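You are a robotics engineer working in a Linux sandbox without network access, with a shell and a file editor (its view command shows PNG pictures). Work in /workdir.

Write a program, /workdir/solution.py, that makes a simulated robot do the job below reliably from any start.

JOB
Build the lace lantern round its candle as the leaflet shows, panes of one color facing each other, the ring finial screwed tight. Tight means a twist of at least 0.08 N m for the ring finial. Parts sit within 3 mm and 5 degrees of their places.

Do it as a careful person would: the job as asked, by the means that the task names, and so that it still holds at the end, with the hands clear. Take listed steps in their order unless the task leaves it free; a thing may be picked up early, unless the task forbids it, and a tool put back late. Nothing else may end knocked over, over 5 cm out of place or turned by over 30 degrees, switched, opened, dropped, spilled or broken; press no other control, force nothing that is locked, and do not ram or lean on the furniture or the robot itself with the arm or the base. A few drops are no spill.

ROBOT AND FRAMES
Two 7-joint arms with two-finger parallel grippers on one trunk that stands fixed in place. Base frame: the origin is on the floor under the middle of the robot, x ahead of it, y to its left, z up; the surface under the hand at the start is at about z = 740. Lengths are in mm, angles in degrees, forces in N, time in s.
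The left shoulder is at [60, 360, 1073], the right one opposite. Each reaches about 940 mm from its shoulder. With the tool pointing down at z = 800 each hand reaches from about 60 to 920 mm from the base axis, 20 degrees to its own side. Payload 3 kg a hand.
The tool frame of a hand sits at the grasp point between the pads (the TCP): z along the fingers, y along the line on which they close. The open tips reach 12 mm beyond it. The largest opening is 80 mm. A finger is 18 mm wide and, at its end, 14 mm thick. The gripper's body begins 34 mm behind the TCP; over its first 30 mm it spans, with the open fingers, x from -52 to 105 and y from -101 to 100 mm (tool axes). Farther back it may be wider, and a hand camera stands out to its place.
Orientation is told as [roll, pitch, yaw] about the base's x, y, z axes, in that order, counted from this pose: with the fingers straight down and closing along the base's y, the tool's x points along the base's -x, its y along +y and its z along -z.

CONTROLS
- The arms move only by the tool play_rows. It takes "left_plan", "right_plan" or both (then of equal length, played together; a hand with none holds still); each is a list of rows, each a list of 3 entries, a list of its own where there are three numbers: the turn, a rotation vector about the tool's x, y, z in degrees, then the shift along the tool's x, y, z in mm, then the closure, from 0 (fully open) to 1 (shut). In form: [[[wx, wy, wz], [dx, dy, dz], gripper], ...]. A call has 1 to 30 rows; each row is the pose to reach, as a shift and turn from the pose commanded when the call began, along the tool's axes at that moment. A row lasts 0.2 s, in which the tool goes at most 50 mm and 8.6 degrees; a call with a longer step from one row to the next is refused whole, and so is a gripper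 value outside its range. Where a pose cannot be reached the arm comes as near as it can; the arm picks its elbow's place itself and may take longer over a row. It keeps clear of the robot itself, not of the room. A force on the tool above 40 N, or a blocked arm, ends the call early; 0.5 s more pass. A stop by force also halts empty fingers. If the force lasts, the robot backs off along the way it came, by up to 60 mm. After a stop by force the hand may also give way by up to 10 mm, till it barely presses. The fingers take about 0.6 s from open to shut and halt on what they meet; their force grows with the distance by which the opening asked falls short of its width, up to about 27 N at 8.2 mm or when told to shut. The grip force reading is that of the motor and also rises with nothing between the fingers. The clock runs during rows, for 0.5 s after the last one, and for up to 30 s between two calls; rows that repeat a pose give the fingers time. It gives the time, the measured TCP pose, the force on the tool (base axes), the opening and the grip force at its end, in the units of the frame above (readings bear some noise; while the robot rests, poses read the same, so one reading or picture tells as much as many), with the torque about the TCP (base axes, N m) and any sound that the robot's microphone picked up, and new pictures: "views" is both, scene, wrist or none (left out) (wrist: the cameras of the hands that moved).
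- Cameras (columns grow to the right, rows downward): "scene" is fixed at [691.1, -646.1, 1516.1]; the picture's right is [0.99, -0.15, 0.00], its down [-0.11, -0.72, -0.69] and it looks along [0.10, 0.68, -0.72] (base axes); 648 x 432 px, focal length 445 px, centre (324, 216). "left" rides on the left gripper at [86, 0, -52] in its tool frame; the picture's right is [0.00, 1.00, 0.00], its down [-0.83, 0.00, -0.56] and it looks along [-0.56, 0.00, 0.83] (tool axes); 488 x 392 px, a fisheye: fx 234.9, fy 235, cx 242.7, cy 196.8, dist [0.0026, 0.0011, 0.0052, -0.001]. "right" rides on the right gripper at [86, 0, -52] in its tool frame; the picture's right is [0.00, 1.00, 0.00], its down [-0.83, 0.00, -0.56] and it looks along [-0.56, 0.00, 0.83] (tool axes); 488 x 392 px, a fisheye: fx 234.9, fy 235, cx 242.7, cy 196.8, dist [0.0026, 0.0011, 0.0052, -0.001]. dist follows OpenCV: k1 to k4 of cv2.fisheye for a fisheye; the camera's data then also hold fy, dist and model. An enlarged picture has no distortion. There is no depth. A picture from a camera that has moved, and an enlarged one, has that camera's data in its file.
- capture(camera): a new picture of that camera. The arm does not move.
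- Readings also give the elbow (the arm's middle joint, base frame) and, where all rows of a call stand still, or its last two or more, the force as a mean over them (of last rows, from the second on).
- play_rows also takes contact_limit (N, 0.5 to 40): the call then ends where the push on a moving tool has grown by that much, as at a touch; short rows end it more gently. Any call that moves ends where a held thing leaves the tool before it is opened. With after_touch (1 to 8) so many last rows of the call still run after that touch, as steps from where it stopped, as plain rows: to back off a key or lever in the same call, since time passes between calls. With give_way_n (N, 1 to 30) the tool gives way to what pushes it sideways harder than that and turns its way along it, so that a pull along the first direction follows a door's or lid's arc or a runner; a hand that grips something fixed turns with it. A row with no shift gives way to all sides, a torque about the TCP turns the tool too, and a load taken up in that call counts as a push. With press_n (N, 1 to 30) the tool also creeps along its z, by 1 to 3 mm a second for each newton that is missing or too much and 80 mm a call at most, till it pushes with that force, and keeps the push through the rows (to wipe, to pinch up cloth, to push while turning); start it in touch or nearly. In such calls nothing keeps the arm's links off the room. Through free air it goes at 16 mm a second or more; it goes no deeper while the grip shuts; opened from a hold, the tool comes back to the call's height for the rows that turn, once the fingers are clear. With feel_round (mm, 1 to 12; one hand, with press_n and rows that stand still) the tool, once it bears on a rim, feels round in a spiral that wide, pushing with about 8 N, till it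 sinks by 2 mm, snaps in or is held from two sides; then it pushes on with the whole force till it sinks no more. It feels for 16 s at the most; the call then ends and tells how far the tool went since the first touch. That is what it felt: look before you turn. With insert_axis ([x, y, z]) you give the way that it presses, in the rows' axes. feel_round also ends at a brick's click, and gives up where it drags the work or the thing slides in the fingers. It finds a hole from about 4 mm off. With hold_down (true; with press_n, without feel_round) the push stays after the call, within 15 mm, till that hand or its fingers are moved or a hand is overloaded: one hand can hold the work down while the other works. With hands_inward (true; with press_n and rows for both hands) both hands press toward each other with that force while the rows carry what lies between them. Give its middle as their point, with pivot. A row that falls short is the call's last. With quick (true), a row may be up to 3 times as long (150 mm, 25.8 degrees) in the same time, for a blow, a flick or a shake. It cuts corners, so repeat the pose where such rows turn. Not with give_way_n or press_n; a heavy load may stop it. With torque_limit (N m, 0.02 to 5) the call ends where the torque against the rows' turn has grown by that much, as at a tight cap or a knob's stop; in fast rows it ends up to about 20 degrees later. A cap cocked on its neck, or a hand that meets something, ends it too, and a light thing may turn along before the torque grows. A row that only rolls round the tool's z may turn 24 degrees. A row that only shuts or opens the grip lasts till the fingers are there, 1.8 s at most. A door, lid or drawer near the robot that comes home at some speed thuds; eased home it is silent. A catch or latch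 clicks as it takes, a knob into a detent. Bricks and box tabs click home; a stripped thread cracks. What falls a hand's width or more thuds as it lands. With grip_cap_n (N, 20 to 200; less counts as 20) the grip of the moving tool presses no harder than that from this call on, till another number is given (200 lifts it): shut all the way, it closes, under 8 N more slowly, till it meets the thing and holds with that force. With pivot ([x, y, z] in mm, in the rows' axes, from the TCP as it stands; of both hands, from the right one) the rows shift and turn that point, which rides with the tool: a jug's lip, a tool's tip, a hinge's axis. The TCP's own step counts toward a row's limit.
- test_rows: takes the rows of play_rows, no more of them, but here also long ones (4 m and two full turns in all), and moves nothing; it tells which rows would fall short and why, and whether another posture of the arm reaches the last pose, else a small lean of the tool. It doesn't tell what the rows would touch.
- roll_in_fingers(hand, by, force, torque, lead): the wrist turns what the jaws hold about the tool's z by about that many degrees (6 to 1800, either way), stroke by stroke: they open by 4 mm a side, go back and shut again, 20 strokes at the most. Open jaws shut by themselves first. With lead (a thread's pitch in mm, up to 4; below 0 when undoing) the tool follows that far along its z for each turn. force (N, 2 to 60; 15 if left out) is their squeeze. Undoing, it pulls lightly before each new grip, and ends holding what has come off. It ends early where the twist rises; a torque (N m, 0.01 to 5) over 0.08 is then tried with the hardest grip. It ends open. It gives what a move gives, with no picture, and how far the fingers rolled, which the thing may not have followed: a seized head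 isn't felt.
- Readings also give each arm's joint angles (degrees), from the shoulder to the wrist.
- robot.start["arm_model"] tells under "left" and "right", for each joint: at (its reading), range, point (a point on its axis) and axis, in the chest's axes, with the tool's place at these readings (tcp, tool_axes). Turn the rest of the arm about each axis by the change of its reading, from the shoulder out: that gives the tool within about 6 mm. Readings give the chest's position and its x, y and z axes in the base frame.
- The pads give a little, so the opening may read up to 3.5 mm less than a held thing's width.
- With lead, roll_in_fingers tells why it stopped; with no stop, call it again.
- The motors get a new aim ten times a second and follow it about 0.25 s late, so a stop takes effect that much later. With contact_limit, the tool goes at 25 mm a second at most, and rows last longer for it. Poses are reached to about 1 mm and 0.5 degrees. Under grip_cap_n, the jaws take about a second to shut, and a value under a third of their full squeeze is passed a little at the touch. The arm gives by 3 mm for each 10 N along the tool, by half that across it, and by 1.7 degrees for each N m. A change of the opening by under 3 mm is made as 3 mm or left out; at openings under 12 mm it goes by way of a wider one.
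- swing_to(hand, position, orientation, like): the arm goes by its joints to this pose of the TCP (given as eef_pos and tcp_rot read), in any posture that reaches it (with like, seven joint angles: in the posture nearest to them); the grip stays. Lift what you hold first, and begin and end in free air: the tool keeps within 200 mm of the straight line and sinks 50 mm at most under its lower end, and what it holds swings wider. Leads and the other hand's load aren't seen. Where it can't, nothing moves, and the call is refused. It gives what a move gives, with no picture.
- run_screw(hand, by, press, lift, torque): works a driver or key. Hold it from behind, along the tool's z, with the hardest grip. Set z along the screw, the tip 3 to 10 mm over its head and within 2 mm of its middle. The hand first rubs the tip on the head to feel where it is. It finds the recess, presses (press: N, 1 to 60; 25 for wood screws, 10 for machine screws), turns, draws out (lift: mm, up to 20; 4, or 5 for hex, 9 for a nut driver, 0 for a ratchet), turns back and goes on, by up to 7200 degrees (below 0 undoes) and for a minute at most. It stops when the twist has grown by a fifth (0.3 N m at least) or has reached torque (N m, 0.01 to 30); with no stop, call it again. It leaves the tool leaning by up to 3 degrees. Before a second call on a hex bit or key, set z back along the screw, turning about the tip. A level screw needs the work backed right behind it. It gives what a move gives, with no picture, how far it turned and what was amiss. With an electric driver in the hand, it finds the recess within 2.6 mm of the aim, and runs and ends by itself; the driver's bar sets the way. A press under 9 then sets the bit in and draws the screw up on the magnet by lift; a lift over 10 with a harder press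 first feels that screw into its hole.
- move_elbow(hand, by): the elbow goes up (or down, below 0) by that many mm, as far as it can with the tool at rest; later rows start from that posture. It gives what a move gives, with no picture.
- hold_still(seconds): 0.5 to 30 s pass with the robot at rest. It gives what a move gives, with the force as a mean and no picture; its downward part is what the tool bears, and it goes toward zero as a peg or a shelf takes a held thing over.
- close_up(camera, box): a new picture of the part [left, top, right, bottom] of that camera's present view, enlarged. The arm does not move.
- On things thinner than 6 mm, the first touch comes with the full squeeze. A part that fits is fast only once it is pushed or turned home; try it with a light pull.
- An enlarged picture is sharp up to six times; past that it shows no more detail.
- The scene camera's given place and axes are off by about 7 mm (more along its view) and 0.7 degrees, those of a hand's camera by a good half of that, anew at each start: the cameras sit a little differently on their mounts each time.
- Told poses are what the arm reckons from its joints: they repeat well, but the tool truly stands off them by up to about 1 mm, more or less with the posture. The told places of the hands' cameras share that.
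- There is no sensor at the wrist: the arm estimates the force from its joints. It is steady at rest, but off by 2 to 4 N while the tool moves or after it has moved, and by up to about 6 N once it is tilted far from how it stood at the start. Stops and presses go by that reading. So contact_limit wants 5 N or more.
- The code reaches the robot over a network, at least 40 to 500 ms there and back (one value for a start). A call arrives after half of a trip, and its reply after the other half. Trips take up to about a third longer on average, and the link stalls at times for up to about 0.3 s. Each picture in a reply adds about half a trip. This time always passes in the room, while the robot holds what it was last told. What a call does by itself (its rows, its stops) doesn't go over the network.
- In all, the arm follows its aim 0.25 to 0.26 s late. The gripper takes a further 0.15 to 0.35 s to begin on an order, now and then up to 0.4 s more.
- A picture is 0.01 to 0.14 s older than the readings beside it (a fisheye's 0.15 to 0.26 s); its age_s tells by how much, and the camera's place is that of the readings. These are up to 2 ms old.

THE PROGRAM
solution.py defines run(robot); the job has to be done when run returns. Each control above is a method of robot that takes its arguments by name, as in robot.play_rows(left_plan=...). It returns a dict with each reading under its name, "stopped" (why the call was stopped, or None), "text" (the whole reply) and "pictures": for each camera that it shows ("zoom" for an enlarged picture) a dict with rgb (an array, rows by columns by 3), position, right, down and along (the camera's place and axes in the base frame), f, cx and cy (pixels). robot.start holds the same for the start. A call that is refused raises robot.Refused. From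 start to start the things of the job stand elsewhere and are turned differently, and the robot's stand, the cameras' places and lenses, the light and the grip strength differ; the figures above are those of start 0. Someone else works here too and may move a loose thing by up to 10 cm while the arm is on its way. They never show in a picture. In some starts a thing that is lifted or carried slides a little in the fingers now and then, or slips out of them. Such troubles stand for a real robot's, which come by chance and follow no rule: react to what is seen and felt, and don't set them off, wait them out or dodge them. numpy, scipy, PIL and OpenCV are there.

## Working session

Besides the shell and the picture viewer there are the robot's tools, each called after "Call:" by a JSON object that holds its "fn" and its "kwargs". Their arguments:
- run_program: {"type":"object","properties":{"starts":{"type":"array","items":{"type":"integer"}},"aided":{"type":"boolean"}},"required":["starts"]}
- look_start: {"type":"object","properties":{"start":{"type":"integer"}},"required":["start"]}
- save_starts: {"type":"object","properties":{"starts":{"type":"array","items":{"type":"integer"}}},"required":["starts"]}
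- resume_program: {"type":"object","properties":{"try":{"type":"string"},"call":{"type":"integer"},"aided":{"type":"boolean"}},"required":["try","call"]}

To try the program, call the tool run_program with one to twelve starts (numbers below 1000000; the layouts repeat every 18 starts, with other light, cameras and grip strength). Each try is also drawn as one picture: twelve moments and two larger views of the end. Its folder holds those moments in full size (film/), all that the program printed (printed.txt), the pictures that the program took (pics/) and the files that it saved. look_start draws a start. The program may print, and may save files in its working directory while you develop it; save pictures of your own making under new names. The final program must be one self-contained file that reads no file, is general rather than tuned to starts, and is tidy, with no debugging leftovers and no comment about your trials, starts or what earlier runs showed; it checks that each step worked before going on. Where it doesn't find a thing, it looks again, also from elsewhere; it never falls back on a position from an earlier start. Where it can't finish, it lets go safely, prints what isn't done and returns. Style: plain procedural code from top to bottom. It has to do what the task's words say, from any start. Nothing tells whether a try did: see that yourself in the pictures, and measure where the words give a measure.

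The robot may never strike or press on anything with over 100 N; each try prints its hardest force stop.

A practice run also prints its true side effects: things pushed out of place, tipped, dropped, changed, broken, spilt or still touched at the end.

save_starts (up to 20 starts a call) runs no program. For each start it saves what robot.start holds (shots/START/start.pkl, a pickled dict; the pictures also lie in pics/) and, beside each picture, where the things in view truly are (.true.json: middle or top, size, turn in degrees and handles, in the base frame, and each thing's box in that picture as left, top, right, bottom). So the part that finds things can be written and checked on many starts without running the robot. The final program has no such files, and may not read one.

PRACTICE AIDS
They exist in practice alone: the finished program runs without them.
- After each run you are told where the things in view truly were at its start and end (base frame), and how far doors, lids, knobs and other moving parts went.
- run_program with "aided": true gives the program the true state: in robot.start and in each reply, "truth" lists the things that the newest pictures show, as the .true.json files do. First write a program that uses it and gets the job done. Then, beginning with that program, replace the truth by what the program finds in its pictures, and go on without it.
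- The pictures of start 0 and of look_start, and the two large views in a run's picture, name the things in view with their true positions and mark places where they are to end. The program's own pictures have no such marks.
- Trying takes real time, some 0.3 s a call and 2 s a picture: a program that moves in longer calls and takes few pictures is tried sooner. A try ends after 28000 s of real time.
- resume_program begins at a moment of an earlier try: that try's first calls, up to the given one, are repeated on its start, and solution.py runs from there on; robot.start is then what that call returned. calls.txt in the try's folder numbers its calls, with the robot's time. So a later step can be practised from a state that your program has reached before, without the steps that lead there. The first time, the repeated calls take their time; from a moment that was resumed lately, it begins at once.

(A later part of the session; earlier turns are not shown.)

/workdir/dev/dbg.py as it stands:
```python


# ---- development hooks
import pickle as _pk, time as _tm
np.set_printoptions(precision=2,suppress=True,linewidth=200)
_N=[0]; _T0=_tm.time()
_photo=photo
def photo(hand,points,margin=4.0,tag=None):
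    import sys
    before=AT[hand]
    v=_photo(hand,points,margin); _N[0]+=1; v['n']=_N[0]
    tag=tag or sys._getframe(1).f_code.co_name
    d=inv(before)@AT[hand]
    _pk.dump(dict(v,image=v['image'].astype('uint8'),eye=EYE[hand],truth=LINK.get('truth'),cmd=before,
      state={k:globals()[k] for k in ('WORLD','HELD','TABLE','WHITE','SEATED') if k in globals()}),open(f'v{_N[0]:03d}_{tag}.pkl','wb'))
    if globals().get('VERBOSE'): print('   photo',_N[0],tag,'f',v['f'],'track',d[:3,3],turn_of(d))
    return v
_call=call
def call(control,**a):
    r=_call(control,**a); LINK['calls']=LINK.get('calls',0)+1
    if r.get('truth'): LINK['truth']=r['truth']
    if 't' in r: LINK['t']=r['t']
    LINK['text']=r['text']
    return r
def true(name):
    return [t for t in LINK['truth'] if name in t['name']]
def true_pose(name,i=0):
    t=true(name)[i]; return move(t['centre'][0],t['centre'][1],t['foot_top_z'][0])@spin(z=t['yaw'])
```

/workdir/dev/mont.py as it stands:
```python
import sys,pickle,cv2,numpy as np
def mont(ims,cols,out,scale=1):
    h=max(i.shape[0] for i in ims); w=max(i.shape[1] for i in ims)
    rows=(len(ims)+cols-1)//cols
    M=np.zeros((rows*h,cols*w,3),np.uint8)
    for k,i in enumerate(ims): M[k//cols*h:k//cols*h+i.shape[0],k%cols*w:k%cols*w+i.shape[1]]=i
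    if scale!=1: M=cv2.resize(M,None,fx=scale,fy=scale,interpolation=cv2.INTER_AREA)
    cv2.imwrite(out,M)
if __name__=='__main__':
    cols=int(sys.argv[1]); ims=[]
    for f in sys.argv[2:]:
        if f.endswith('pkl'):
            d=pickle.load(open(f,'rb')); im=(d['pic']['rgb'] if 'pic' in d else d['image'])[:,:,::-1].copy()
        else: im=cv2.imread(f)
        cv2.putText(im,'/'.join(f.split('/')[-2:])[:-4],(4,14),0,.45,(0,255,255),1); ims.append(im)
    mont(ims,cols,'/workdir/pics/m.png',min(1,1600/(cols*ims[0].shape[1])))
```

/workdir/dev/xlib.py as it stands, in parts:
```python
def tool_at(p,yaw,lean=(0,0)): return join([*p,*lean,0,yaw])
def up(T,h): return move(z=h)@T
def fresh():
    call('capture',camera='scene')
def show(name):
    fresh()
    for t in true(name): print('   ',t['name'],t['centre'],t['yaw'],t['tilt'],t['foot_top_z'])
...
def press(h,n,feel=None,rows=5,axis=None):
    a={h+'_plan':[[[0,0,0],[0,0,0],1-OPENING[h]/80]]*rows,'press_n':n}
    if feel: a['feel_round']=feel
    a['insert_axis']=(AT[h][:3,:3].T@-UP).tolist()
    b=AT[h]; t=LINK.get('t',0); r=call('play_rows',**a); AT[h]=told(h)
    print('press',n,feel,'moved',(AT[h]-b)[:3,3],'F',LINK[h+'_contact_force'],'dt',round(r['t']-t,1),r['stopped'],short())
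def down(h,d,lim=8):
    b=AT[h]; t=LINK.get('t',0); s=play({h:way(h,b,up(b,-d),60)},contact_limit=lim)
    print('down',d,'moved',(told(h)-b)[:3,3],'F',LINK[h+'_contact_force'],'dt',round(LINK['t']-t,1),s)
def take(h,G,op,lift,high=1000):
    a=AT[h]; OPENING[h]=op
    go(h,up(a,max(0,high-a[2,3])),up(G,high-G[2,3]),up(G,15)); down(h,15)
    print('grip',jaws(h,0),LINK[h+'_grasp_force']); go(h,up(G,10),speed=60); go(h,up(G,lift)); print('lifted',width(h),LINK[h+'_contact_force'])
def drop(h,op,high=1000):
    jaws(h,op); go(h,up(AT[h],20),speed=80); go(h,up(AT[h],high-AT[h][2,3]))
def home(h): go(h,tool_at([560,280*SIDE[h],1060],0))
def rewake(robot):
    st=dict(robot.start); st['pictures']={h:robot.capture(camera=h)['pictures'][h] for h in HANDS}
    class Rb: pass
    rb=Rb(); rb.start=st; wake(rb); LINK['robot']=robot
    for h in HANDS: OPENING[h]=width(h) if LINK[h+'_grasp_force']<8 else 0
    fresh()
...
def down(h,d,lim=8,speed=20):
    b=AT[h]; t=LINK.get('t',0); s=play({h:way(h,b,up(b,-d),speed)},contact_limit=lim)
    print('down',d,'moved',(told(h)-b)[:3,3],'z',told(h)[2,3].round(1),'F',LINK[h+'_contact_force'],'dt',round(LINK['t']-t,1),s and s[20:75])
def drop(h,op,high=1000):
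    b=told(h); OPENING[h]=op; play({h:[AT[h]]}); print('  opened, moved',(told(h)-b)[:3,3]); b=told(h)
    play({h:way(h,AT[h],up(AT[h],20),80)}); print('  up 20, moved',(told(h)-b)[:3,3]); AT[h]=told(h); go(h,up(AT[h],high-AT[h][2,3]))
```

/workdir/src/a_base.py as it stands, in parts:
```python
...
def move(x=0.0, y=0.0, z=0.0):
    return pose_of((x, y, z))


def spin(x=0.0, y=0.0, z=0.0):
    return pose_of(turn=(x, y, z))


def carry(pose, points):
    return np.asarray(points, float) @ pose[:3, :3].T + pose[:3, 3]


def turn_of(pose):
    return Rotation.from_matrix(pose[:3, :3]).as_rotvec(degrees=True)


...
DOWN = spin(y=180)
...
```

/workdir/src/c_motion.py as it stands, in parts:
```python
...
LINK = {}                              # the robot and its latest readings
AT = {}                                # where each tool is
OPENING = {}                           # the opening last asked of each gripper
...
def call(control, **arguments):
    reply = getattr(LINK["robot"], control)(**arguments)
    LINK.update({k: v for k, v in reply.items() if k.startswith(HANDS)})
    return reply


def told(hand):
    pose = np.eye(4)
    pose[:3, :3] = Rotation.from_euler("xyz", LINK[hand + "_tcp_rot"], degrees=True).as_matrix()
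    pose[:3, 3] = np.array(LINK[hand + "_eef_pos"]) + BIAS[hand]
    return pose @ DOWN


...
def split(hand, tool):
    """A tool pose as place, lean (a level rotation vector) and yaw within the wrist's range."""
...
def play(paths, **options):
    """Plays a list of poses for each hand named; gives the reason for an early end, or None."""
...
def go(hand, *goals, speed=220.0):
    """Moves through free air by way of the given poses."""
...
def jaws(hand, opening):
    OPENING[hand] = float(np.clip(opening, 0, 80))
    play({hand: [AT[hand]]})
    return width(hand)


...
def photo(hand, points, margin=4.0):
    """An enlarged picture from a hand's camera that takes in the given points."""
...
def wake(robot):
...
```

Call:
{"fn": "resume_program", "kwargs": {"try": "011_start0", "call": 96, "aided": true}}

```text
start 0: the program ran to its end; ended at 347 s after 64 calls; force stops 0; side effects: ln pane1 on the floor; picture: runs/012_start0/film.png
truly, at the start (base frame, mm): lantern plinth middle [769.0, -31.0, 750.0], turned -68.0 degrees; candle socket middle [878.0, -217.0, 755.0], turned -27.0 degrees; votive candle middle [789.0, 136.0, 764.0], turned 160.0 degrees; grooved post middle [796.0, 253.0, 814.0], turned -89.0 degrees; grooved post middle [744.0, 252.0, 814.0], turned -89.0 degrees; grooved post middle [692.0, 251.0, 814.0], turned -89.0 degrees; grooved post middle [640.0, 250.0, 814.0], turned -89.0 degrees; pink lace pane middle [765.0, -337.0, 799.0], turned -104.0 degrees; teal lace pane middle [715.0, -325.0, 799.0], turned -104.0 degrees; teal lace pane middle [816.0, -349.0, 799.0], turned -104.0 degrees; pink lace pane middle [866.0, -362.0, 799.0], turned -104.0 degrees; crown frame middle [639.0, 104.0, 749.0], turned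 -74.0 degrees; lantern roof middle [686.0, -206.0, 770.0], turned -82.0 degrees; ring finial middle [607.0, -38.0, 747.0], turned -113.0 degrees; post stand middle [718.0, 252.0, 751.0], turned 1.0 degrees; pane stand middle [793.0, -344.0, 750.0], turned -14.0 degrees
truly, at the end (base frame, mm): lantern plinth middle [707.0, -51.0, 750.0], turned -100.0 degrees; candle socket middle [707.0, -51.0, 761.0], turned -27.0 degrees; votive candle middle [708.0, -51.0, 774.0], turned 160.0 degrees; grooved post middle [673.0, -3.0, 814.0], turned -100.0 degrees; grooved post middle [658.0, -85.0, 814.0], turned -100.0 degrees; grooved post middle [755.0, -17.0, 814.0], turned -100.0 degrees; grooved post middle [741.0, -100.0, 814.0], turned -100.0 degrees; pink lace pane middle [778.0, 108.0, 742.0], turned 122.0 degrees; teal lace pane middle [283.0, 46.0, 2.0], turned -7.0 degrees; teal lace pane middle [748.0, -58.0, 814.0], turned -100.0 degrees; pink lace pane middle [699.0, -92.0, 814.0], turned 170.0 degrees; crown frame middle [639.0, 104.0, 749.0], turned -74.0 degrees; lantern roof middle [686.0, -206.0, 770.0], turned -82.0 degrees; ring finial middle [607.0, -38.0, 747.0], turned -113.0 degrees; post stand middle [718.0, 252.0, 751.0], turned 1.0 degrees; purple satin spool middle [535.0, 544.0, 774.0], turned 11.0 degrees
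low a turn about the tool's z of: [10.0, -350.0] | the right tool went since the first touch: [1.8, 1.6, -0.2] | heard: thud | stops so far: 1, the hardest at 40 N
down 93.0028381172018 moved [ 0.4  0.4 -0.2] z 988.8 F [0.6, -0.9, 2.3] dt 1.2 ght hand): the force on the tool changed by as much as 
   photo 4 pane f 304.9 track [-0.38  0.45  0.02] [-0.04 -0.09 -0.03]
  opened, moved [ 0.1 -1.2  0.1]
  up 20, moved [-0.1  0.5 20.3]
    pink lace pane [778.0, 108.0, 742.0] 122.0 90 [740.0, 744.0]
    teal lace pane [283.0, 46.0, 2.0] -7.0 90 [0.0, 4.0]
    teal lace pane [816.0, -349.0, 799.0] -104.0 3 [745.0, 854.0]
    pink lace pane [866.0, -362.0, 799.0] -104.0 3 [745.0, 854.0]
down 15 moved [  0.19   0.44 -15.93] z 850.8 F [-0.7, -1.0, 2.8] dt 1.8 None
grip 72.2 26.5
lifted 72.2 [1.3, -0.6, 0.4]
   photo 5 pane f 198.3 track [ 0.61 -0.28  1.02] [-0.23  0.19 -0.26]
down 35 moved [  0.36   0.3  -35.  ] z 957.9 F [-0.4, 0.0, 2.8] dt 4.2 None
down 60.702838117201736 moved [  0.16  -0.   -60.9 ] z 897.0 F [-0.4, 0.2, 3.7] dt 3.3 None
   photo 6 pane f 192.2 track [-0.38 -0.11 -0.35] [ 0.01  0.   -0.03]
  opened, moved [0.1 0.  0.3]
  up 20, moved [-0.1 -0.3 19.9]
    pink lace pane [778.0, 108.0, 742.0] 122.0 90 [740.0, 744.0]
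    teal lace pane [283.0, 46.0, 2.0] -7.0 90 [0.0, 4.0]
    teal lace pane [748.0, -58.0, 814.0] -100.0 0 [760.0, 869.0]
    pink lace pane [866.0, -362.0, 799.0] -104.0 3 [745.0, 854.0]
down 15 moved [ -0.81  -0.56 -13.63] z 853.1 F [0.8, -0.8, 2.9] dt 1.8 None
grip 72.2 27.5
lifted 72.2 [1.6, -0.8, 1.7]
   photo 7 pane f 172.7 track [ 0.9  -0.02 -0.49] [-0.33 -0.36  0.21]
down 35 moved [ -0.44  -0.32 -35.21] z 959.0 F [-0.6, -1.1, 2.1] dt 4.2 None
down 60.60283811720183 moved [ -0.24   0.18 -60.61] z 898.6 F [-0.1, -1.0, 2.1] dt 3.2 None
   photo 8 pane f 188.4 track [-0.02 -0.36 -0.19] [-0.02  0.01 -0.02]
  opened, moved [0.  0.1 0. ]
  up 20, moved [ 0.  -0.1 20.4]
    pink lace pane [778.0, 108.0, 742.0] 122.0 90 [740.0, 744.0]
    teal lace pane [283.0, 46.0, 2.0] -7.0 90 [0.0, 4.0]
    teal lace pane [748.0, -58.0, 814.0] -100.0 0 [760.0, 869.0]
    pink lace pane [699.0, -92.0, 814.0] 170.0 0 [760.0, 869.0]
    grooved post [673.0, -3.0, 814.0] -100.0 0 [746.0, 882.0]
    grooved post [658.0, -85.0, 814.0] -100.0 0 [746.0, 882.0]
    grooved post [755.0, -17.0, 814.0] -100.0 0 [746.0, 882.0]
    grooved post [741.0, -100.0, 814.0] -100.0 0 [746.0, 882.0]
    lantern plinth [707.0, -51.0, 750.0] -100.0 0 [740.0, 760.0]
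347.0 62
```

```bash
cd /workdir; head -20 runs/012_start0/printed.txt | cut -c1-330; python3 dev/mont.py 4 runs/011_start0/v* runs/012_start0/v00[13578]* runs/012_start0/v006* runs/012_start0/v002* runs/010_start0/v001*
```

```text
down 15 moved [ -0.01   1.04 -15.63] z 851.1 F [-0.4, -0.6, 2.1] dt 1.8 None
grip 72.2 26.7
lifted 72.2 [0.1, -0.4, 1.3]
   photo 1 pane f 318.1 track [-0.34 -0.27 -0.46] [-0.23 -0.1  -0.04]
down 35 moved [ 1.09  1.04 -6.55] z 987.9 F [-0.5, 0.0, 3.5] dt 2.3 ght hand): the force on the tool changed by as much as 
press 5 3 moved [ 1.1 -1.6 -0.3] F [-0.6, 0.4, 7.2] dt 17.2 None t: 248.7 | right joints allow a turn about the tool's z of: [100.0, -250.0] | the right tool went since the first touch: [1.7, -1.5, -0.2] | stops so far: 1, the hardest at 40 N
down 91.60283811720183 moved [ 0.6 -1.1 -0.5] z 987.1 F [-0.7, -1.1, 1.6] dt 1.3 ght hand): the force on the tool changed by as much as 
   photo 2 pane f 286.1 track [-0.09 -0.08  0.06] [ 0.02 -0.02 -0.05]
  opened, moved [-0.6  0.4 -0.1]
  up 20, moved [ 0.  -0.1 20.5]
    pink lace pane [765.0, -337.0, 799.0] -104.0 3 [745.0, 854.0]
    teal lace pane [666.0, -56.0, 905.0] -98.0 50 [843.0, 968.0]
    teal lace pane [816.0, -349.0, 799.0] -104.0 3 [745.0, 854.0]
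    pink lace pane [866.0, -362.0, 799.0] -104.0 3 [745.0, 854.0]
down 15 moved [ -0.11  -0.36 -15.03] z 851.7 F [-0.1, -0.8, 2.8] dt 1.8 None
grip 72.2 27.0
lifted 72.2 [0.4, -1.6, 0.8]
   photo 3 pane f 318.1 track [ 0.27 -0.65  0.8 ] [ 0.42 -0.13 -0.46]
down 35 moved [ 0.92 -0.43 -3.9 ] z 989.3 F [-0.1, 0.2, 2.4] dt 2.1 ght hand): the force on the tool changed by as much as 
press 5 3 moved [ 1.6  1.5 -0.3] F [-0.3, -0.9, 6.8] dt 17.2 None t: 286.5 | right joints allow a turn about the tool's z of: [10.0, -350.0] | the right tool went since the first touch: [1.8, 1.6, -0.2] | heard: thud | stops so far: 1, the hardest at 40 N
```

View /workdir/pics/m.png

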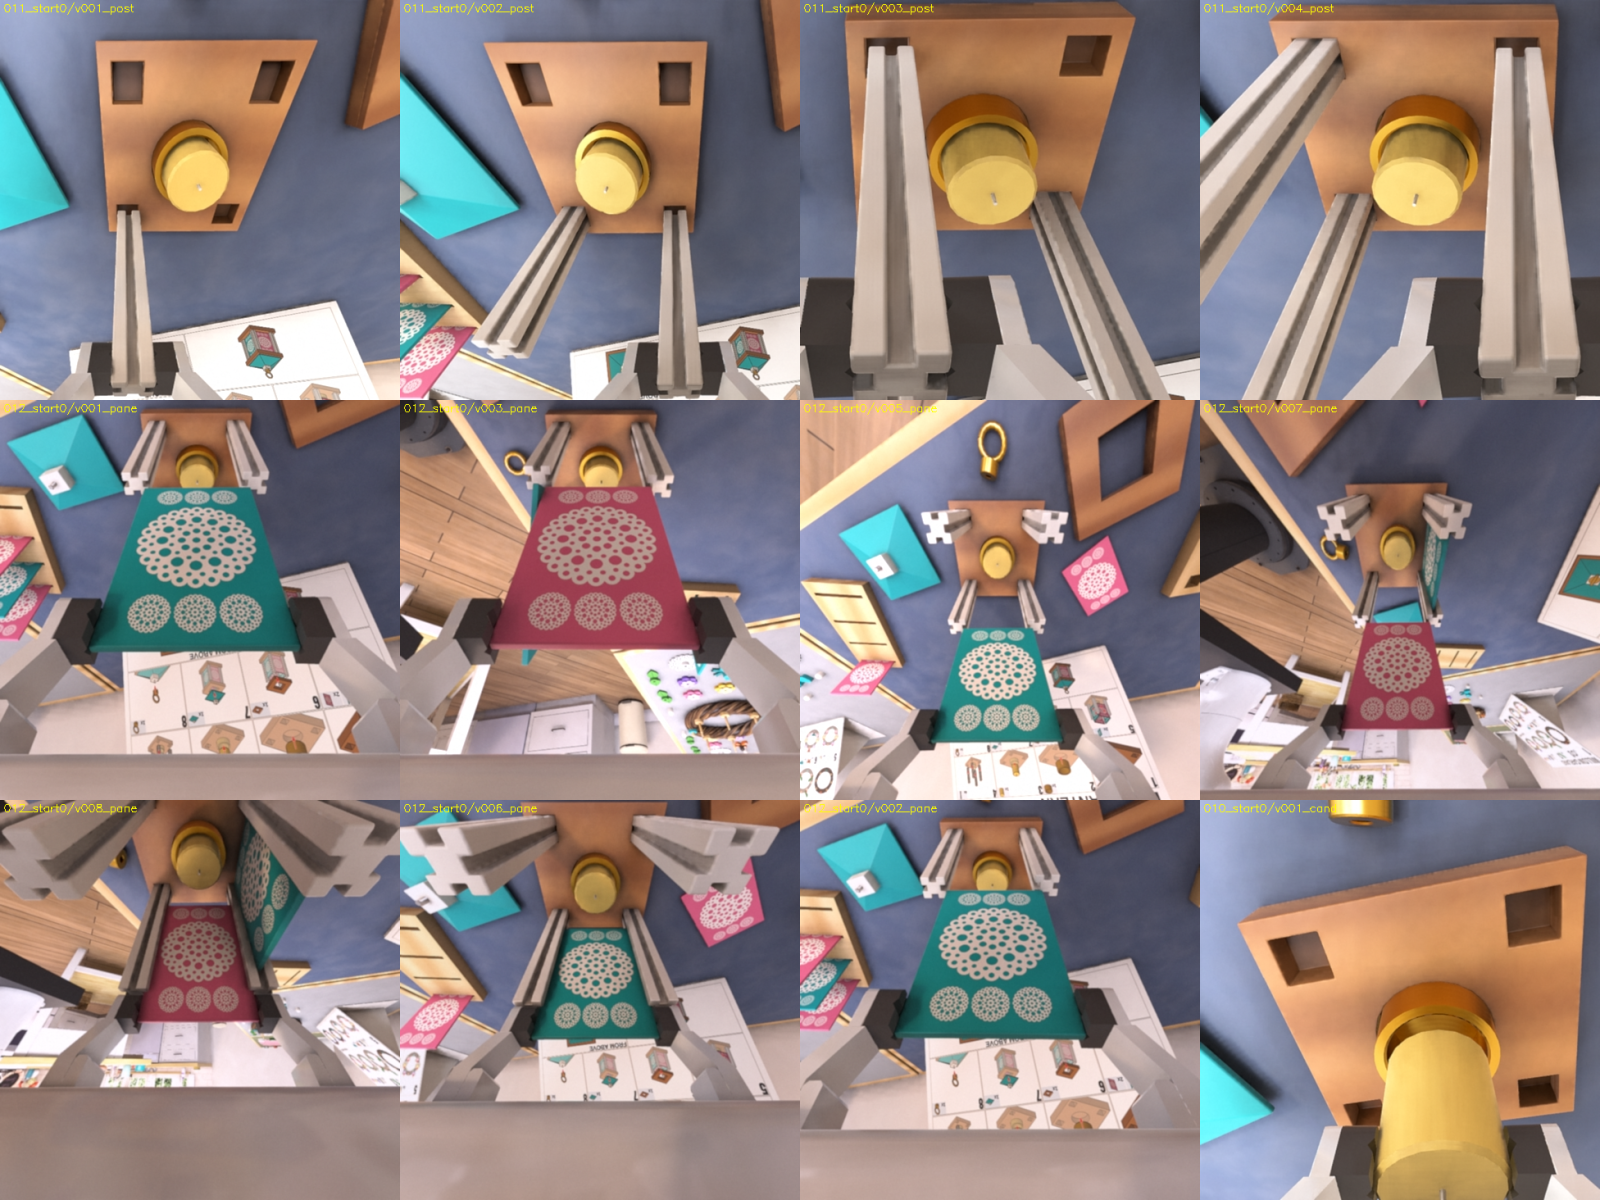

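```bash
cd /workdir; cat > dev/x1.py <<'EOF'
VERBOSE=True
def cube(p,r): return np.array(p)+r*np.array(list(itertools.product((-1,1),repeat=3)))
def run(robot):
    rewake(robot)
    R,L='right','left'
    P=move(707,-51.2,740)@spin(z=-10)
    A=true_pose('crown')@spin(z=90); g=move(0,42,14.5)@DOWN
    take(L,A@g,44,170)
    T=P@move(z=142)@g
    go(L,up(T,30)); photo(L,carry(P,[[x,y,z] for x in (-55,55) for y in (-55,55) for z in (20,190)]),tag='frame')
    go(L,up(T,5)); photo(L,carry(P,[[x,y,z] for x in (-55,55) for y in (-55,55) for z in (20,170)]),tag='frame')
    down(L,20,speed=10)
    if told(L)[2,3]>T[2,3]-6: press(L,6,3)
    drop(L,42); show('crown'); home(L)
    A=true_pose('roof')@spin(z=90); g=move(z=53)@DOWN
    take(R,A@g,40,60); photo(R,cube(AT[R][:3,3]-[0,0,35],50),tag='roof')
    go(R,tool_at([680,-150,1040],-10)); go(R,tool_at([600,-100,1040],-10,(25,0)))
    go(L,tool_at([600,60,980],-90,(-45,0))); photo(L,cube((AT[R]@move(z=35))[:3,3],55),tag='under'); home(L)
    T=P@move(z=148)@g
    go(R,up(T,30)); photo(R,cube(AT[R][:3,3]-[0,0,60],60),tag='roof')
    go(R,up(T,5)); photo(R,cube(AT[R][:3,3]-[0,0,45],55),tag='roof')
    down(R,20,speed=10)
    if told(R)[2,3]>T[2,3]-4: press(R,6,3)
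    drop(R,40); show('roof'); home(R)
    print(LINK['t'],LINK['calls'])
EOF
cat src/a_base.py src/c_motion.py dev/dbg.py dev/xlib.py dev/x1.py > solution.py; tail -1 runs/012_start0/calls.txt
```

```text
160 347.2 s capture
```

Call:
{"fn": "resume_program", "kwargs": {"try": "012_start0", "call": 160, "aided": true}}

```text
start 0: the program ran to its end; ended at 407 s after 39 calls; force stops 0; side effects: ln pane1 on the floor; picture: runs/013_start0/film.png
truly, at the start (base frame, mm): lantern plinth middle [769.0, -31.0, 750.0], turned -68.0 degrees; candle socket middle [878.0, -217.0, 755.0], turned -27.0 degrees; votive candle middle [789.0, 136.0, 764.0], turned 160.0 degrees; grooved post middle [796.0, 253.0, 814.0], turned -89.0 degrees; grooved post middle [744.0, 252.0, 814.0], turned -89.0 degrees; grooved post middle [692.0, 251.0, 814.0], turned -89.0 degrees; grooved post middle [640.0, 250.0, 814.0], turned -89.0 degrees; pink lace pane middle [765.0, -337.0, 799.0], turned -104.0 degrees; teal lace pane middle [715.0, -325.0, 799.0], turned -104.0 degrees; teal lace pane middle [816.0, -349.0, 799.0], turned -104.0 degrees; pink lace pane middle [866.0, -362.0, 799.0], turned -104.0 degrees; crown frame middle [639.0, 104.0, 749.0], turned -74.0 degrees; lantern roof middle [686.0, -206.0, 770.0], turned -82.0 degrees; ring finial middle [607.0, -38.0, 747.0], turned -113.0 degrees; post stand middle [718.0, 252.0, 751.0], turned 1.0 degrees; pane stand middle [793.0, -344.0, 750.0], turned -14.0 degrees
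truly, at the end (base frame, mm): lantern plinth middle [707.0, -51.0, 750.0], turned -100.0 degrees; candle socket middle [707.0, -51.0, 761.0], turned -27.0 degrees; votive candle middle [708.0, -51.0, 774.0], turned 160.0 degrees; grooved post middle [672.0, -3.0, 814.0], turned -101.0 degrees; grooved post middle [658.0, -85.0, 814.0], turned -100.0 degrees; grooved post middle [755.0, -17.0, 814.0], turned -100.0 degrees; grooved post middle [740.0, -100.0, 814.0], turned -100.0 degrees; pink lace pane middle [778.0, 108.0, 742.0], turned 122.0 degrees; teal lace pane middle [283.0, 46.0, 2.0], turned -7.0 degrees; teal lace pane middle [748.0, -58.0, 814.0], turned -100.0 degrees; pink lace pane middle [699.0, -93.0, 814.0], turned 170.0 degrees; crown frame middle [707.0, -51.0, 879.0], turned -100.0 degrees; lantern roof middle [707.0, -51.0, 909.0], turned -100.0 degrees; ring finial middle [607.0, -38.0, 747.0], turned -113.0 degrees; post stand middle [718.0, 252.0, 751.0], turned 1.0 degrees; purple satin spool middle [535.0, 544.0, 774.0], turned 11.0 degrees
down 15 moved [ -0.03   0.99 -15.65] z 753.9 F [0.5, 0.2, 0.3] dt 1.8 None
grip 29.8 26.7
lifted 29.8 [-0.5, 1.9, -1.9]
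   photo 1 frame f 266.1 track [0.05 0.51 0.61] [ 0.13 -0.26 -0.15]
   photo 2 frame f 258.7 track [-0.03 -0.29  0.54] [-0.05  0.36  0.37]
down 20 moved [  0.12  -0.21 -16.61] z 884.4 F [0.2, 0.7, 4.2] dt 3.2 None
  opened, moved [-0.8  1.  -3. ]
  up 20, moved [ 0.6 -0.2 20.6]
    crown frame [706.0, -51.0, 879.0] -100.0 0 [870.0, 888.0]
down 15 moved [  0.09   1.44 -14.92] z 793.1 F [-0.6, -1.1, 2.9] dt 1.8 None
grip 23.6 27.4
lifted 23.6 [-0.9, -0.7, -0.1]
   photo 3 roof f 192.1 track [ 0.15  0.69 -0.6 ] [-0.31  0.06 -0.05]
   photo 4 under f 641.7 track [-0.09 -0.1   1.14] [-0.35 -0.06  0.15]
   photo 5 roof f 192.3 track [-0.08  0.9   0.86] [ 0.08 -0.16 -0.04]
   photo 6 roof f 181.9 track [ 0.03 -0.48 -0.12] [ 0.14 -0.02 -0.03]
down 20 moved [  0.3    0.3  -13.74] z 932.4 F [-0.4, -1.1, 2.2] dt 3.2 ight hand): the force on the tool changed by as much as
  opened, moved [0.  0.1 0. ]
  up 20, moved [-0.7 -0.3 20. ]
    lantern roof [707.0, -51.0, 909.0] -100.0 0 [879.0, 940.0]
406.9 37
```

```bash
cd /workdir; python3 dev/mont.py 3 runs/013_start0/v*; tail -1 runs/013_start0/calls.txt
```

```text
199 406.9 s play_rows
```

View /workdir/pics/m.png

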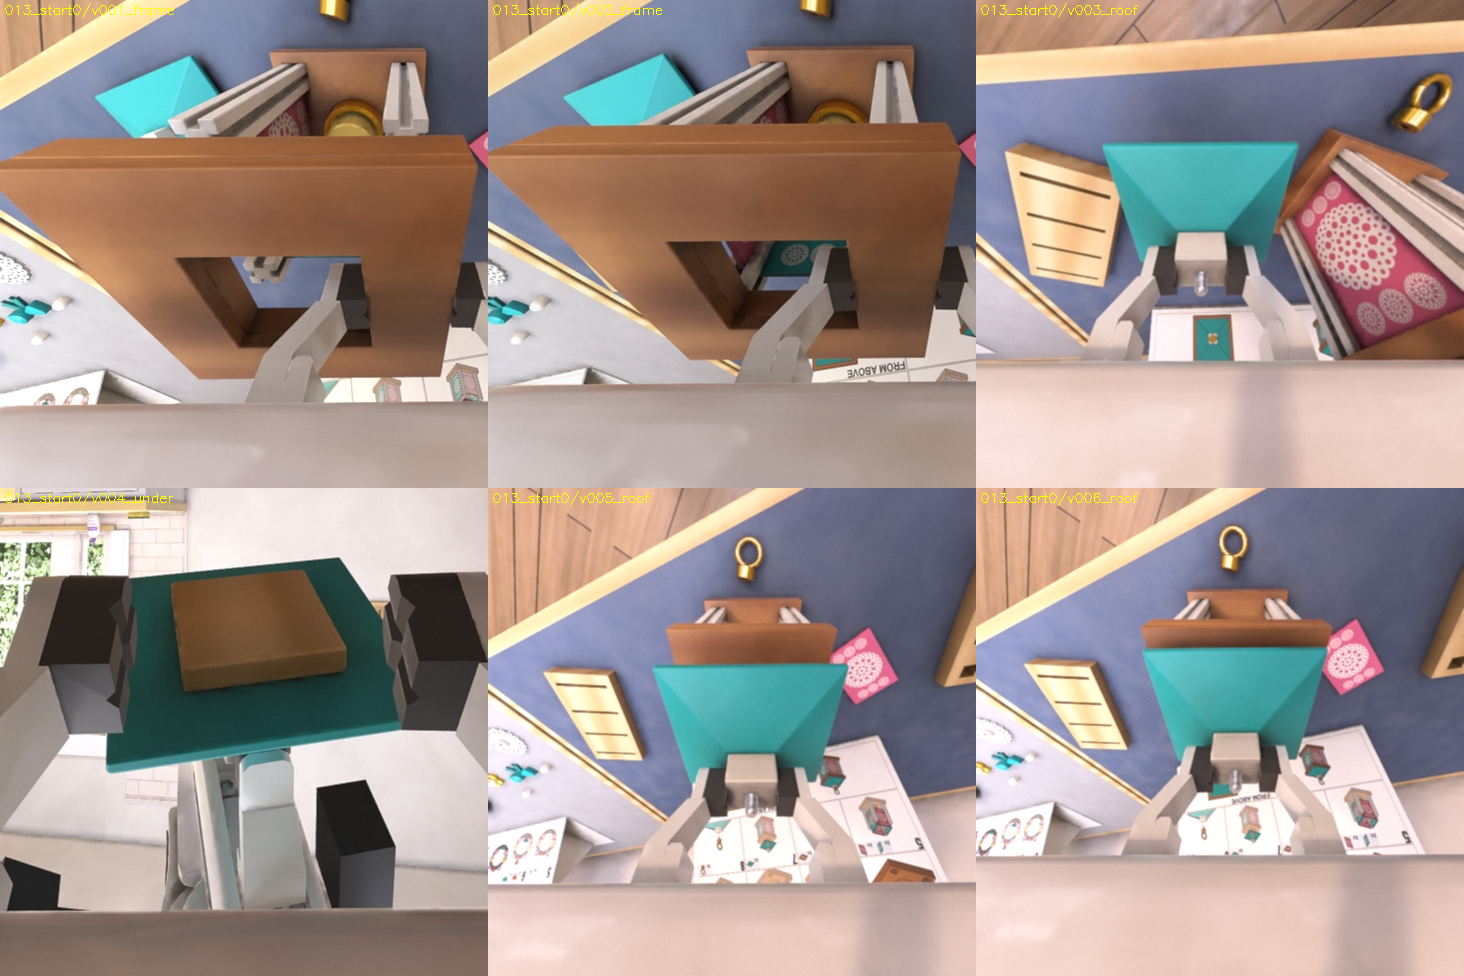

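```bash
cd /workdir; cat >> dev/xlib.py <<'EOF'
def cube(p,r): return np.array(p)+r*np.array(list(itertools.product((-1,1),repeat=3)))
def stroke(h,by,n,lim,step=15):
    k=int(abs(by)/step); b=told(h); t=LINK['t']
    r=call('play_rows',**{h+'_plan':[[[0,0,by*(i+1)/k],[0,0,0],1-OPENING[h]/80] for i in range(k)]},press_n=n,torque_limit=lim)
    print('stroke',by,'z',told(h)[:3,3],'turned',turn_of(inv(b)@told(h))[2].round(0),'F',LINK[h+'_contact_force'],'M',LINK[h+'_torque'],'dt',round(r['t']-t,1),r['stopped'],[l for l in r['text'].split('\n') if 'heard' in l])
    AT[h]=told(h); return r['stopped']
EOF
cat > dev/x1.py <<'EOF'
VERBOSE=True
def run(robot):
    wake(robot); LINK['truth']=robot.start['truth']
    R,L='right','left'
    F=move(607,-38,747)@spin(z=-113)@spin(x=104)@move(z=-21.5); print(F)
    G=tool_at([*carry(F,[0,0,2.5])[:2],754.5],157); a=inv(F)@G
    take(L,G,36,200); photo(L,cube((AT[L]@inv(a)@move(z=20))[:3,3],25),tag='A')
    A=tool_at([560,15,1000],-90,(-52,0)); go(L,A)
    F=A@inv(a); b=move(z=37)@DOWN
    B=min((F@spin(z=k)@b for k in (0,180)),key=lambda T:T[0,0]); print(split(R,B))
    OPENING[R]=26; go(R,B@move(z=-90),B@move(z=-40)); photo(R,cube(carry(F,[0,0,20]),25),tag='B')
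    go(R,B,speed=60); photo(R,cube(carry(F,[0,0,20]),25),tag='B'); photo(L,cube(carry(F,[0,0,20]),25),tag='A')
    print(jaws(R,0),LINK['left_contact_force'],LINK['right_contact_force']); jaws(L,40); go(L,A@move(z=-60)); home(L)
    photo(R,cube(carry(F,[0,0,20]),25),tag='B')
    T=tool_at([686,-206,801+37],-110)
    go(R,up(T,120),up(T,4)); photo(R,cube([686,-206,815],28),tag='stud'); show('finial')
    down(R,10,speed=8); photo(R,cube([686,-206,815],28),tag='stud'); show('finial')
    print(LINK['t'],LINK['calls'])
EOF
cat src/a_base.py src/c_motion.py dev/dbg.py dev/xlib.py dev/x1.py > solution.py
```

```text
(no output)
```

Call:
{"fn": "run_program", "kwargs": {"starts": [0], "aided": true}}

```text
start 0: the program ran to its end; ended at 44 s after 24 calls; force stops 0; side effects: ln finial is still touched; picture: runs/014_start0/film.png
truly, at the start (base frame, mm): lantern plinth middle [769.0, -31.0, 750.0], turned -68.0 degrees; candle socket middle [878.0, -217.0, 755.0], turned -27.0 degrees; votive candle middle [789.0, 136.0, 764.0], turned 160.0 degrees; grooved post middle [796.0, 253.0, 814.0], turned -89.0 degrees; grooved post middle [744.0, 252.0, 814.0], turned -89.0 degrees; grooved post middle [692.0, 251.0, 814.0], turned -89.0 degrees; grooved post middle [640.0, 250.0, 814.0], turned -89.0 degrees; pink lace pane middle [765.0, -337.0, 799.0], turned -104.0 degrees; teal lace pane middle [715.0, -325.0, 799.0], turned -104.0 degrees; teal lace pane middle [816.0, -349.0, 799.0], turned -104.0 degrees; pink lace pane middle [866.0, -362.0, 799.0], turned -104.0 degrees; crown frame middle [639.0, 104.0, 749.0], turned -74.0 degrees; lantern roof middle [686.0, -206.0, 770.0], turned -82.0 degrees; ring finial middle [607.0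, -38.0, 747.0], turned -113.0 degrees; post stand middle [718.0, 252.0, 751.0], turned 1.0 degrees; pane stand middle [793.0, -344.0, 750.0], turned -14.0 degrees
truly, at the end (base frame, mm): lantern plinth middle [769.0, -31.0, 750.0], turned -68.0 degrees; candle socket middle [878.0, -217.0, 755.0], turned -27.0 degrees; votive candle middle [789.0, 136.0, 764.0], turned 160.0 degrees; grooved post middle [796.0, 253.0, 814.0], turned -89.0 degrees; grooved post middle [744.0, 252.0, 814.0], turned -89.0 degrees; grooved post middle [692.0, 251.0, 814.0], turned -89.0 degrees; grooved post middle [640.0, 250.0, 814.0], turned -89.0 degrees; pink lace pane middle [765.0, -337.0, 799.0], turned -104.0 degrees; teal lace pane middle [715.0, -325.0, 799.0], turned -104.0 degrees; teal lace pane middle [816.0, -349.0, 799.0], turned -104.0 degrees; pink lace pane middle [866.0, -362.0, 799.0], turned -104.0 degrees; crown frame middle [639.0, 104.0, 749.0], turned -74.0 degrees; lantern roof middle [685.0, -205.0, 771.0], turned -82.0 degrees; ring finial middle [685.0, -205.0, 820.0], turned -110.0 degrees; pane stand middle [793.0, -344.0, 750.0], turned -14.0 degrees; post stand middle [718.0, 252.0, 751.0], turned 1.0 degrees
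[[ -0.39  -0.22  -0.89 626.2 ]
 [ -0.92   0.09   0.38 -46.15]
 [  0.     0.97  -0.24 752.2 ]
 [  0.     0.     0.     1.  ]]
down 15 moved [ -0.33   0.46 -15.53] z 754.0 F [0.7, 1.2, 0.1] dt 1.8 None
grip 19.1 27.2
lifted 19.1 [-0.5, 0.1, -2.0]
   photo 1 A f 549.9 track [-0.57 -0.15  0.96] [-0.07  0.17  0.04]
[ 560.    -14.47 1019.45   52.     -0.      0.      0.  ]
   photo 2 B f 735.4 track [-0.08  0.26  0.38] [0.17 0.13 0.07]
   photo 3 B f 500.9 track [-0.06  0.33 -0.45] [-0.22 -0.18 -0.32]
   photo 4 A f 623.4 track [-0.83  0.35 -0.44] [0.06 0.1  0.06]
5.4 [0.5, -2.2, -1.7] [1.0, -0.2, 2.4]
   photo 5 B f 502.8 track [-0.11 -0.11  0.05] [ 0.01 -0.01  0.02]
   photo 6 stud f 538.4 track [-0.33 -1.09  0.67] [ 0.15 -0.02  0.06]
    ring finial [685.0, -206.0, 825.0] -110.0 1 [803.0, 847.0]
down 10 moved [ 0.85  0.71 -5.44] z 835.9 F [0.2, -0.3, 3.5] dt 2.9 ght hand): the force on the tool changed by as much as 
   photo 7 stud f 509.2 track [-0.25  0.06 -0.  ] [-0.09 -0.06 -0.04]
    ring finial [685.0, -205.0, 820.0] -110.0 0 [798.0, 842.0]
43.9 24
```

```bash
cd /workdir; python3 dev/mont.py 4 runs/014_start0/v* runs/014_start0/film/06*; tail -1 runs/014_start0/calls.txt
cat > dev/x1.py <<'EOF'
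def run(robot):
    rewake(robot)
    R,L='right','left'
    print(split(R,AT[R]))
    for i in range(12):
        s=stroke(R,180,5,0.05)
        if s: break
        if i in (0,3): photo(R,cube([686,-206,810],28),tag='stud')
        jaws(R,48); show('finial')
        play({R:[AT[R]@spin(z=-20*(k+1)) for k in range(9)]}); jaws(R,0)
    photo(R,cube([686,-206,810],28),tag='stud'); show('finial'); show('roof')
    stroke(R,30,15,0.15,3); show('finial'); show('roof')
    print(LINK['t'],LINK['calls'])
EOF
cat src/a_base.py src/c_motion.py dev/dbg.py dev/xlib.py dev/x1.py > solution.py
```

```text
24 44.2 s capture
```

View /workdir/pics/m.png

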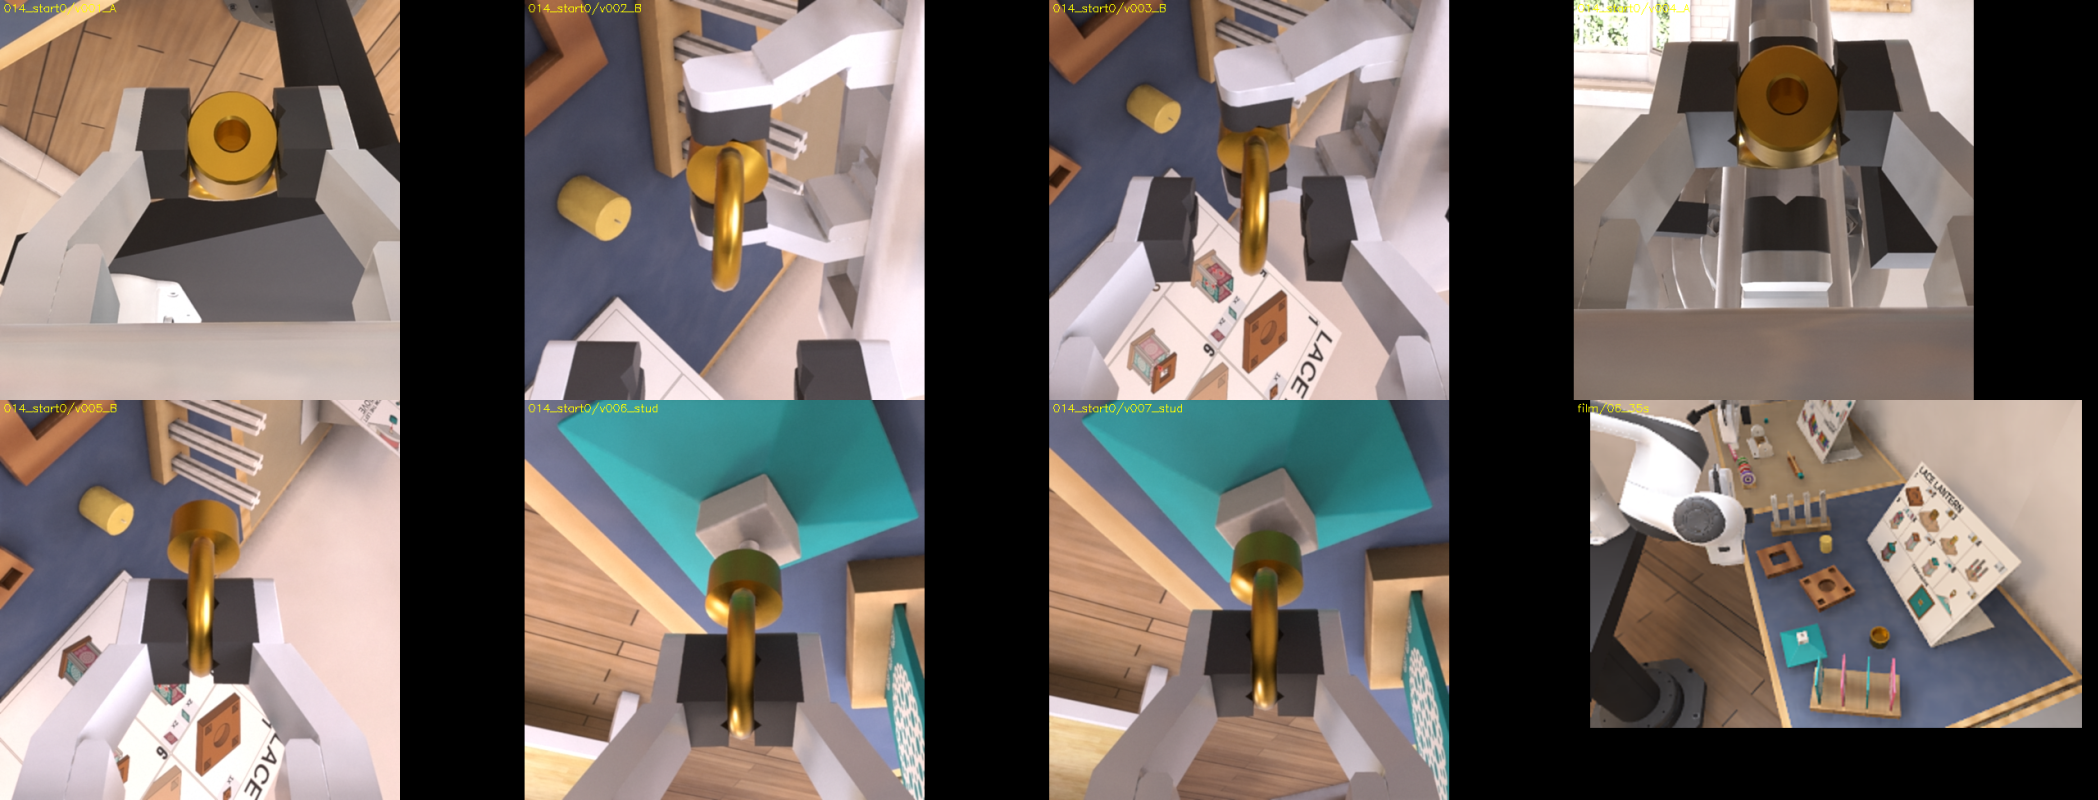

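Call:
{"fn": "resume_program", "kwargs": {"try": "014_start0", "call": 24, "aided": true}}

```text
start 0: the program ran to its end; ended at 48 s after 10 calls; force stops 1, the hardest at 51 N; side effects: ln finial is still touched; picture: runs/015_start0/film.png
truly, at the start (base frame, mm): lantern plinth middle [769.0, -31.0, 750.0], turned -68.0 degrees; candle socket middle [878.0, -217.0, 755.0], turned -27.0 degrees; votive candle middle [789.0, 136.0, 764.0], turned 160.0 degrees; grooved post middle [796.0, 253.0, 814.0], turned -89.0 degrees; grooved post middle [744.0, 252.0, 814.0], turned -89.0 degrees; grooved post middle [692.0, 251.0, 814.0], turned -89.0 degrees; grooved post middle [640.0, 250.0, 814.0], turned -89.0 degrees; pink lace pane middle [765.0, -337.0, 799.0], turned -104.0 degrees; teal lace pane middle [715.0, -325.0, 799.0], turned -104.0 degrees; teal lace pane middle [816.0, -349.0, 799.0], turned -104.0 degrees; pink lace pane middle [866.0, -362.0, 799.0], turned -104.0 degrees; crown frame middle [639.0, 104.0, 749.0], turned -74.0 degrees; lantern roof middle [686.0, -206.0, 770.0], turned -82.0 degrees; ring finial middle [607.0, -38.0, 747.0], turned -113.0 degrees; post stand middle [718.0, 252.0, 751.0], turned 1.0 degrees; pane stand middle [793.0, -344.0, 750.0], turned -14.0 degrees
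truly, at the end (base frame, mm): lantern plinth middle [769.0, -31.0, 750.0], turned -68.0 degrees; candle socket middle [878.0, -217.0, 755.0], turned -27.0 degrees; votive candle middle [789.0, 136.0, 764.0], turned 160.0 degrees; grooved post middle [796.0, 253.0, 814.0], turned -89.0 degrees; grooved post middle [744.0, 252.0, 814.0], turned -89.0 degrees; grooved post middle [692.0, 251.0, 814.0], turned -89.0 degrees; grooved post middle [640.0, 250.0, 814.0], turned -89.0 degrees; pink lace pane middle [765.0, -337.0, 799.0], turned -104.0 degrees; teal lace pane middle [715.0, -325.0, 799.0], turned -104.0 degrees; teal lace pane middle [816.0, -349.0, 799.0], turned -104.0 degrees; pink lace pane middle [866.0, -362.0, 799.0], turned -104.0 degrees; crown frame middle [639.0, 104.0, 749.0], turned -74.0 degrees; lantern roof middle [681.0, -204.0, 771.0], turned -88.0 degrees; ring finial middle [681.0, -205.0, 820.0], turned -144.0 degrees; pane stand middle [793.0, -344.0, 750.0], turned -14.0 degrees; post stand middle [718.0, 252.0, 751.0], turned 1.0 degrees
[ 685.67 -205.37  836.09   -0.      0.16    0.   -110.05]
stroke 180 z [ 680.87 -206.37  832.09] turned 22.0 F [-1.6, -1.2, 1.0] M [-0.08, -0.05, 0.15] dt 1.7 stopped in row 3 (right hand): the force on the tool passed its limit at 51 N (the readings are from after the stop); the commanded pose is now the measured one []
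    ring finial [680.0, -204.0, 821.0] -132.0 2 [799.0, 844.0]
    lantern roof [679.0, -202.0, 772.0] -88.0 2 [739.0, 805.0]
stroke 30 z [ 681.27 -205.07  830.49] turned 13.0 F [-2.6, -1.3, 13.0] M [-0.14, -0.06, -0.14] dt 2.0 None []
    ring finial [681.0, -204.0, 820.0] -144.0 1 [798.0, 842.0]
    lantern roof [681.0, -204.0, 771.0] -88.0 1 [739.0, 802.0]
47.9 8
```

```bash
cd /workdir; cat > dev/x1.py <<'EOF'
def run(robot):
    rewake(robot)
    R,L='right','left'
    print(split(R,AT[R]))
    for i in range(12):
        jaws(R,48); show('finial')
        play({R:[AT[R]@spin(z=-20*(k+1)) for k in range(9)]}); jaws(R,0)
        s=stroke(R,180,4,0.06)
        if s: break
        if i in (0,3): photo(R,cube([686,-206,810],28),tag='stud')
    photo(R,cube([686,-206,810],28),tag='stud'); show('finial'); show('roof')
    stroke(R,30,15,0.15,3); show('finial'); show('roof')
    print(LINK['t'],LINK['calls'])
EOF
cat src/a_base.py src/c_motion.py dev/dbg.py dev/xlib.py dev/x1.py > solution.py
```

```text
(no output)
```

Call:
{"fn": "resume_program", "kwargs": {"try": "014_start0", "call": 24, "aided": true}}

```text
start 0: the program ran to its end; ended at 56 s after 15 calls; force stops 0; side effects: ln finial is still touched; picture: runs/016_start0/film.png
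truly, at the start (base frame, mm): lantern plinth middle [769.0, -31.0, 750.0], turned -68.0 degrees; candle socket middle [878.0, -217.0, 755.0], turned -27.0 degrees; votive candle middle [789.0, 136.0, 764.0], turned 160.0 degrees; grooved post middle [796.0, 253.0, 814.0], turned -89.0 degrees; grooved post middle [744.0, 252.0, 814.0], turned -89.0 degrees; grooved post middle [692.0, 251.0, 814.0], turned -89.0 degrees; grooved post middle [640.0, 250.0, 814.0], turned -89.0 degrees; pink lace pane middle [765.0, -337.0, 799.0], turned -104.0 degrees; teal lace pane middle [715.0, -325.0, 799.0], turned -104.0 degrees; teal lace pane middle [816.0, -349.0, 799.0], turned -104.0 degrees; pink lace pane middle [866.0, -362.0, 799.0], turned -104.0 degrees; crown frame middle [639.0, 104.0, 749.0], turned -74.0 degrees; lantern roof middle [686.0, -206.0, 770.0], turned -82.0 degrees; ring finial middle [607.0, -38.0, 747.0], turned -113.0 degrees; post stand middle [718.0, 252.0, 751.0], turned 1.0 degrees; pane stand middle [793.0, -344.0, 750.0], turned -14.0 degrees
truly, at the end (base frame, mm): lantern plinth middle [769.0, -31.0, 750.0], turned -68.0 degrees; candle socket middle [878.0, -217.0, 755.0], turned -27.0 degrees; votive candle middle [789.0, 136.0, 764.0], turned 160.0 degrees; grooved post middle [796.0, 253.0, 814.0], turned -89.0 degrees; grooved post middle [744.0, 252.0, 814.0], turned -89.0 degrees; grooved post middle [692.0, 251.0, 814.0], turned -89.0 degrees; grooved post middle [640.0, 250.0, 814.0], turned -89.0 degrees; pink lace pane middle [765.0, -337.0, 799.0], turned -104.0 degrees; teal lace pane middle [715.0, -325.0, 799.0], turned -104.0 degrees; teal lace pane middle [816.0, -349.0, 799.0], turned -104.0 degrees; pink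 lace pane middle [866.0, -362.0, 799.0], turned -104.0 degrees; crown frame middle [639.0, 104.0, 749.0], turned -74.0 degrees; lantern roof middle [685.0, -205.0, 771.0], turned -77.0 degrees; ring finial middle [685.0, -205.0, 820.0], turned -147.0 degrees; pane stand middle [793.0, -344.0, 750.0], turned -14.0 degrees; post stand middle [718.0, 252.0, 751.0], turned 1.0 degrees
[ 685.67 -205.37  835.99   -0.01    0.14    0.   -110.07]
    ring finial [684.0, -206.0, 820.0] -110.0 0 [798.0, 842.0]
stroke 180 z [ 685.37 -206.17  835.99] turned 7.0 F [0.1, -0.8, 2.1] M [0.06, 0.07, 0.05] dt 1.0 stopped in row 2 (right hand): the torque grew by the amount asked; the commanded pose is now the measured one []
    ring finial [684.0, -206.0, 820.0] -117.0 0 [798.0, 841.0]
    lantern roof [684.0, -206.0, 770.0] -77.0 0 [740.0, 801.0]
stroke 30 z [ 686.77 -205.57  835.69] turned 30.0 F [-2.2, -1.6, 12.8] M [-0.02, -0.34, 0.02] dt 3.1 None []
    ring finial [685.0, -205.0, 820.0] -147.0 0 [798.0, 842.0]
    lantern roof [685.0, -205.0, 771.0] -77.0 0 [740.0, 802.0]
55.3 13
```

```bash
cd /workdir; cat > dev/x1.py <<'EOF'
def hold(h):
    call('hold_still',seconds=0.6); print('   still',LINK[h+'_contact_force'],LINK[h+'_torque'])
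def run(robot):
    rewake(robot)
    R,L='right','left'
    for i in range(14):
        jaws(R,48); fresh(); print([(t['centre'],t['yaw'],t['foot_top_z'][0]) for t in true('finial')+true('roof')])
        play({R:[AT[R]@spin(z=-20*(k+1)) for k in range(9)]}); jaws(R,0)
        s=stroke(R,180,5,0.2,10)
        if s: break
    hold(R)
    photo(R,cube([686,-206,810],28),tag='stud'); show('finial'); show('roof')
    print(LINK['t'],LINK['calls'])
EOF
cat src/a_base.py src/c_motion.py dev/dbg.py dev/xlib.py dev/x1.py > solution.py
```

```text
(no output)
```

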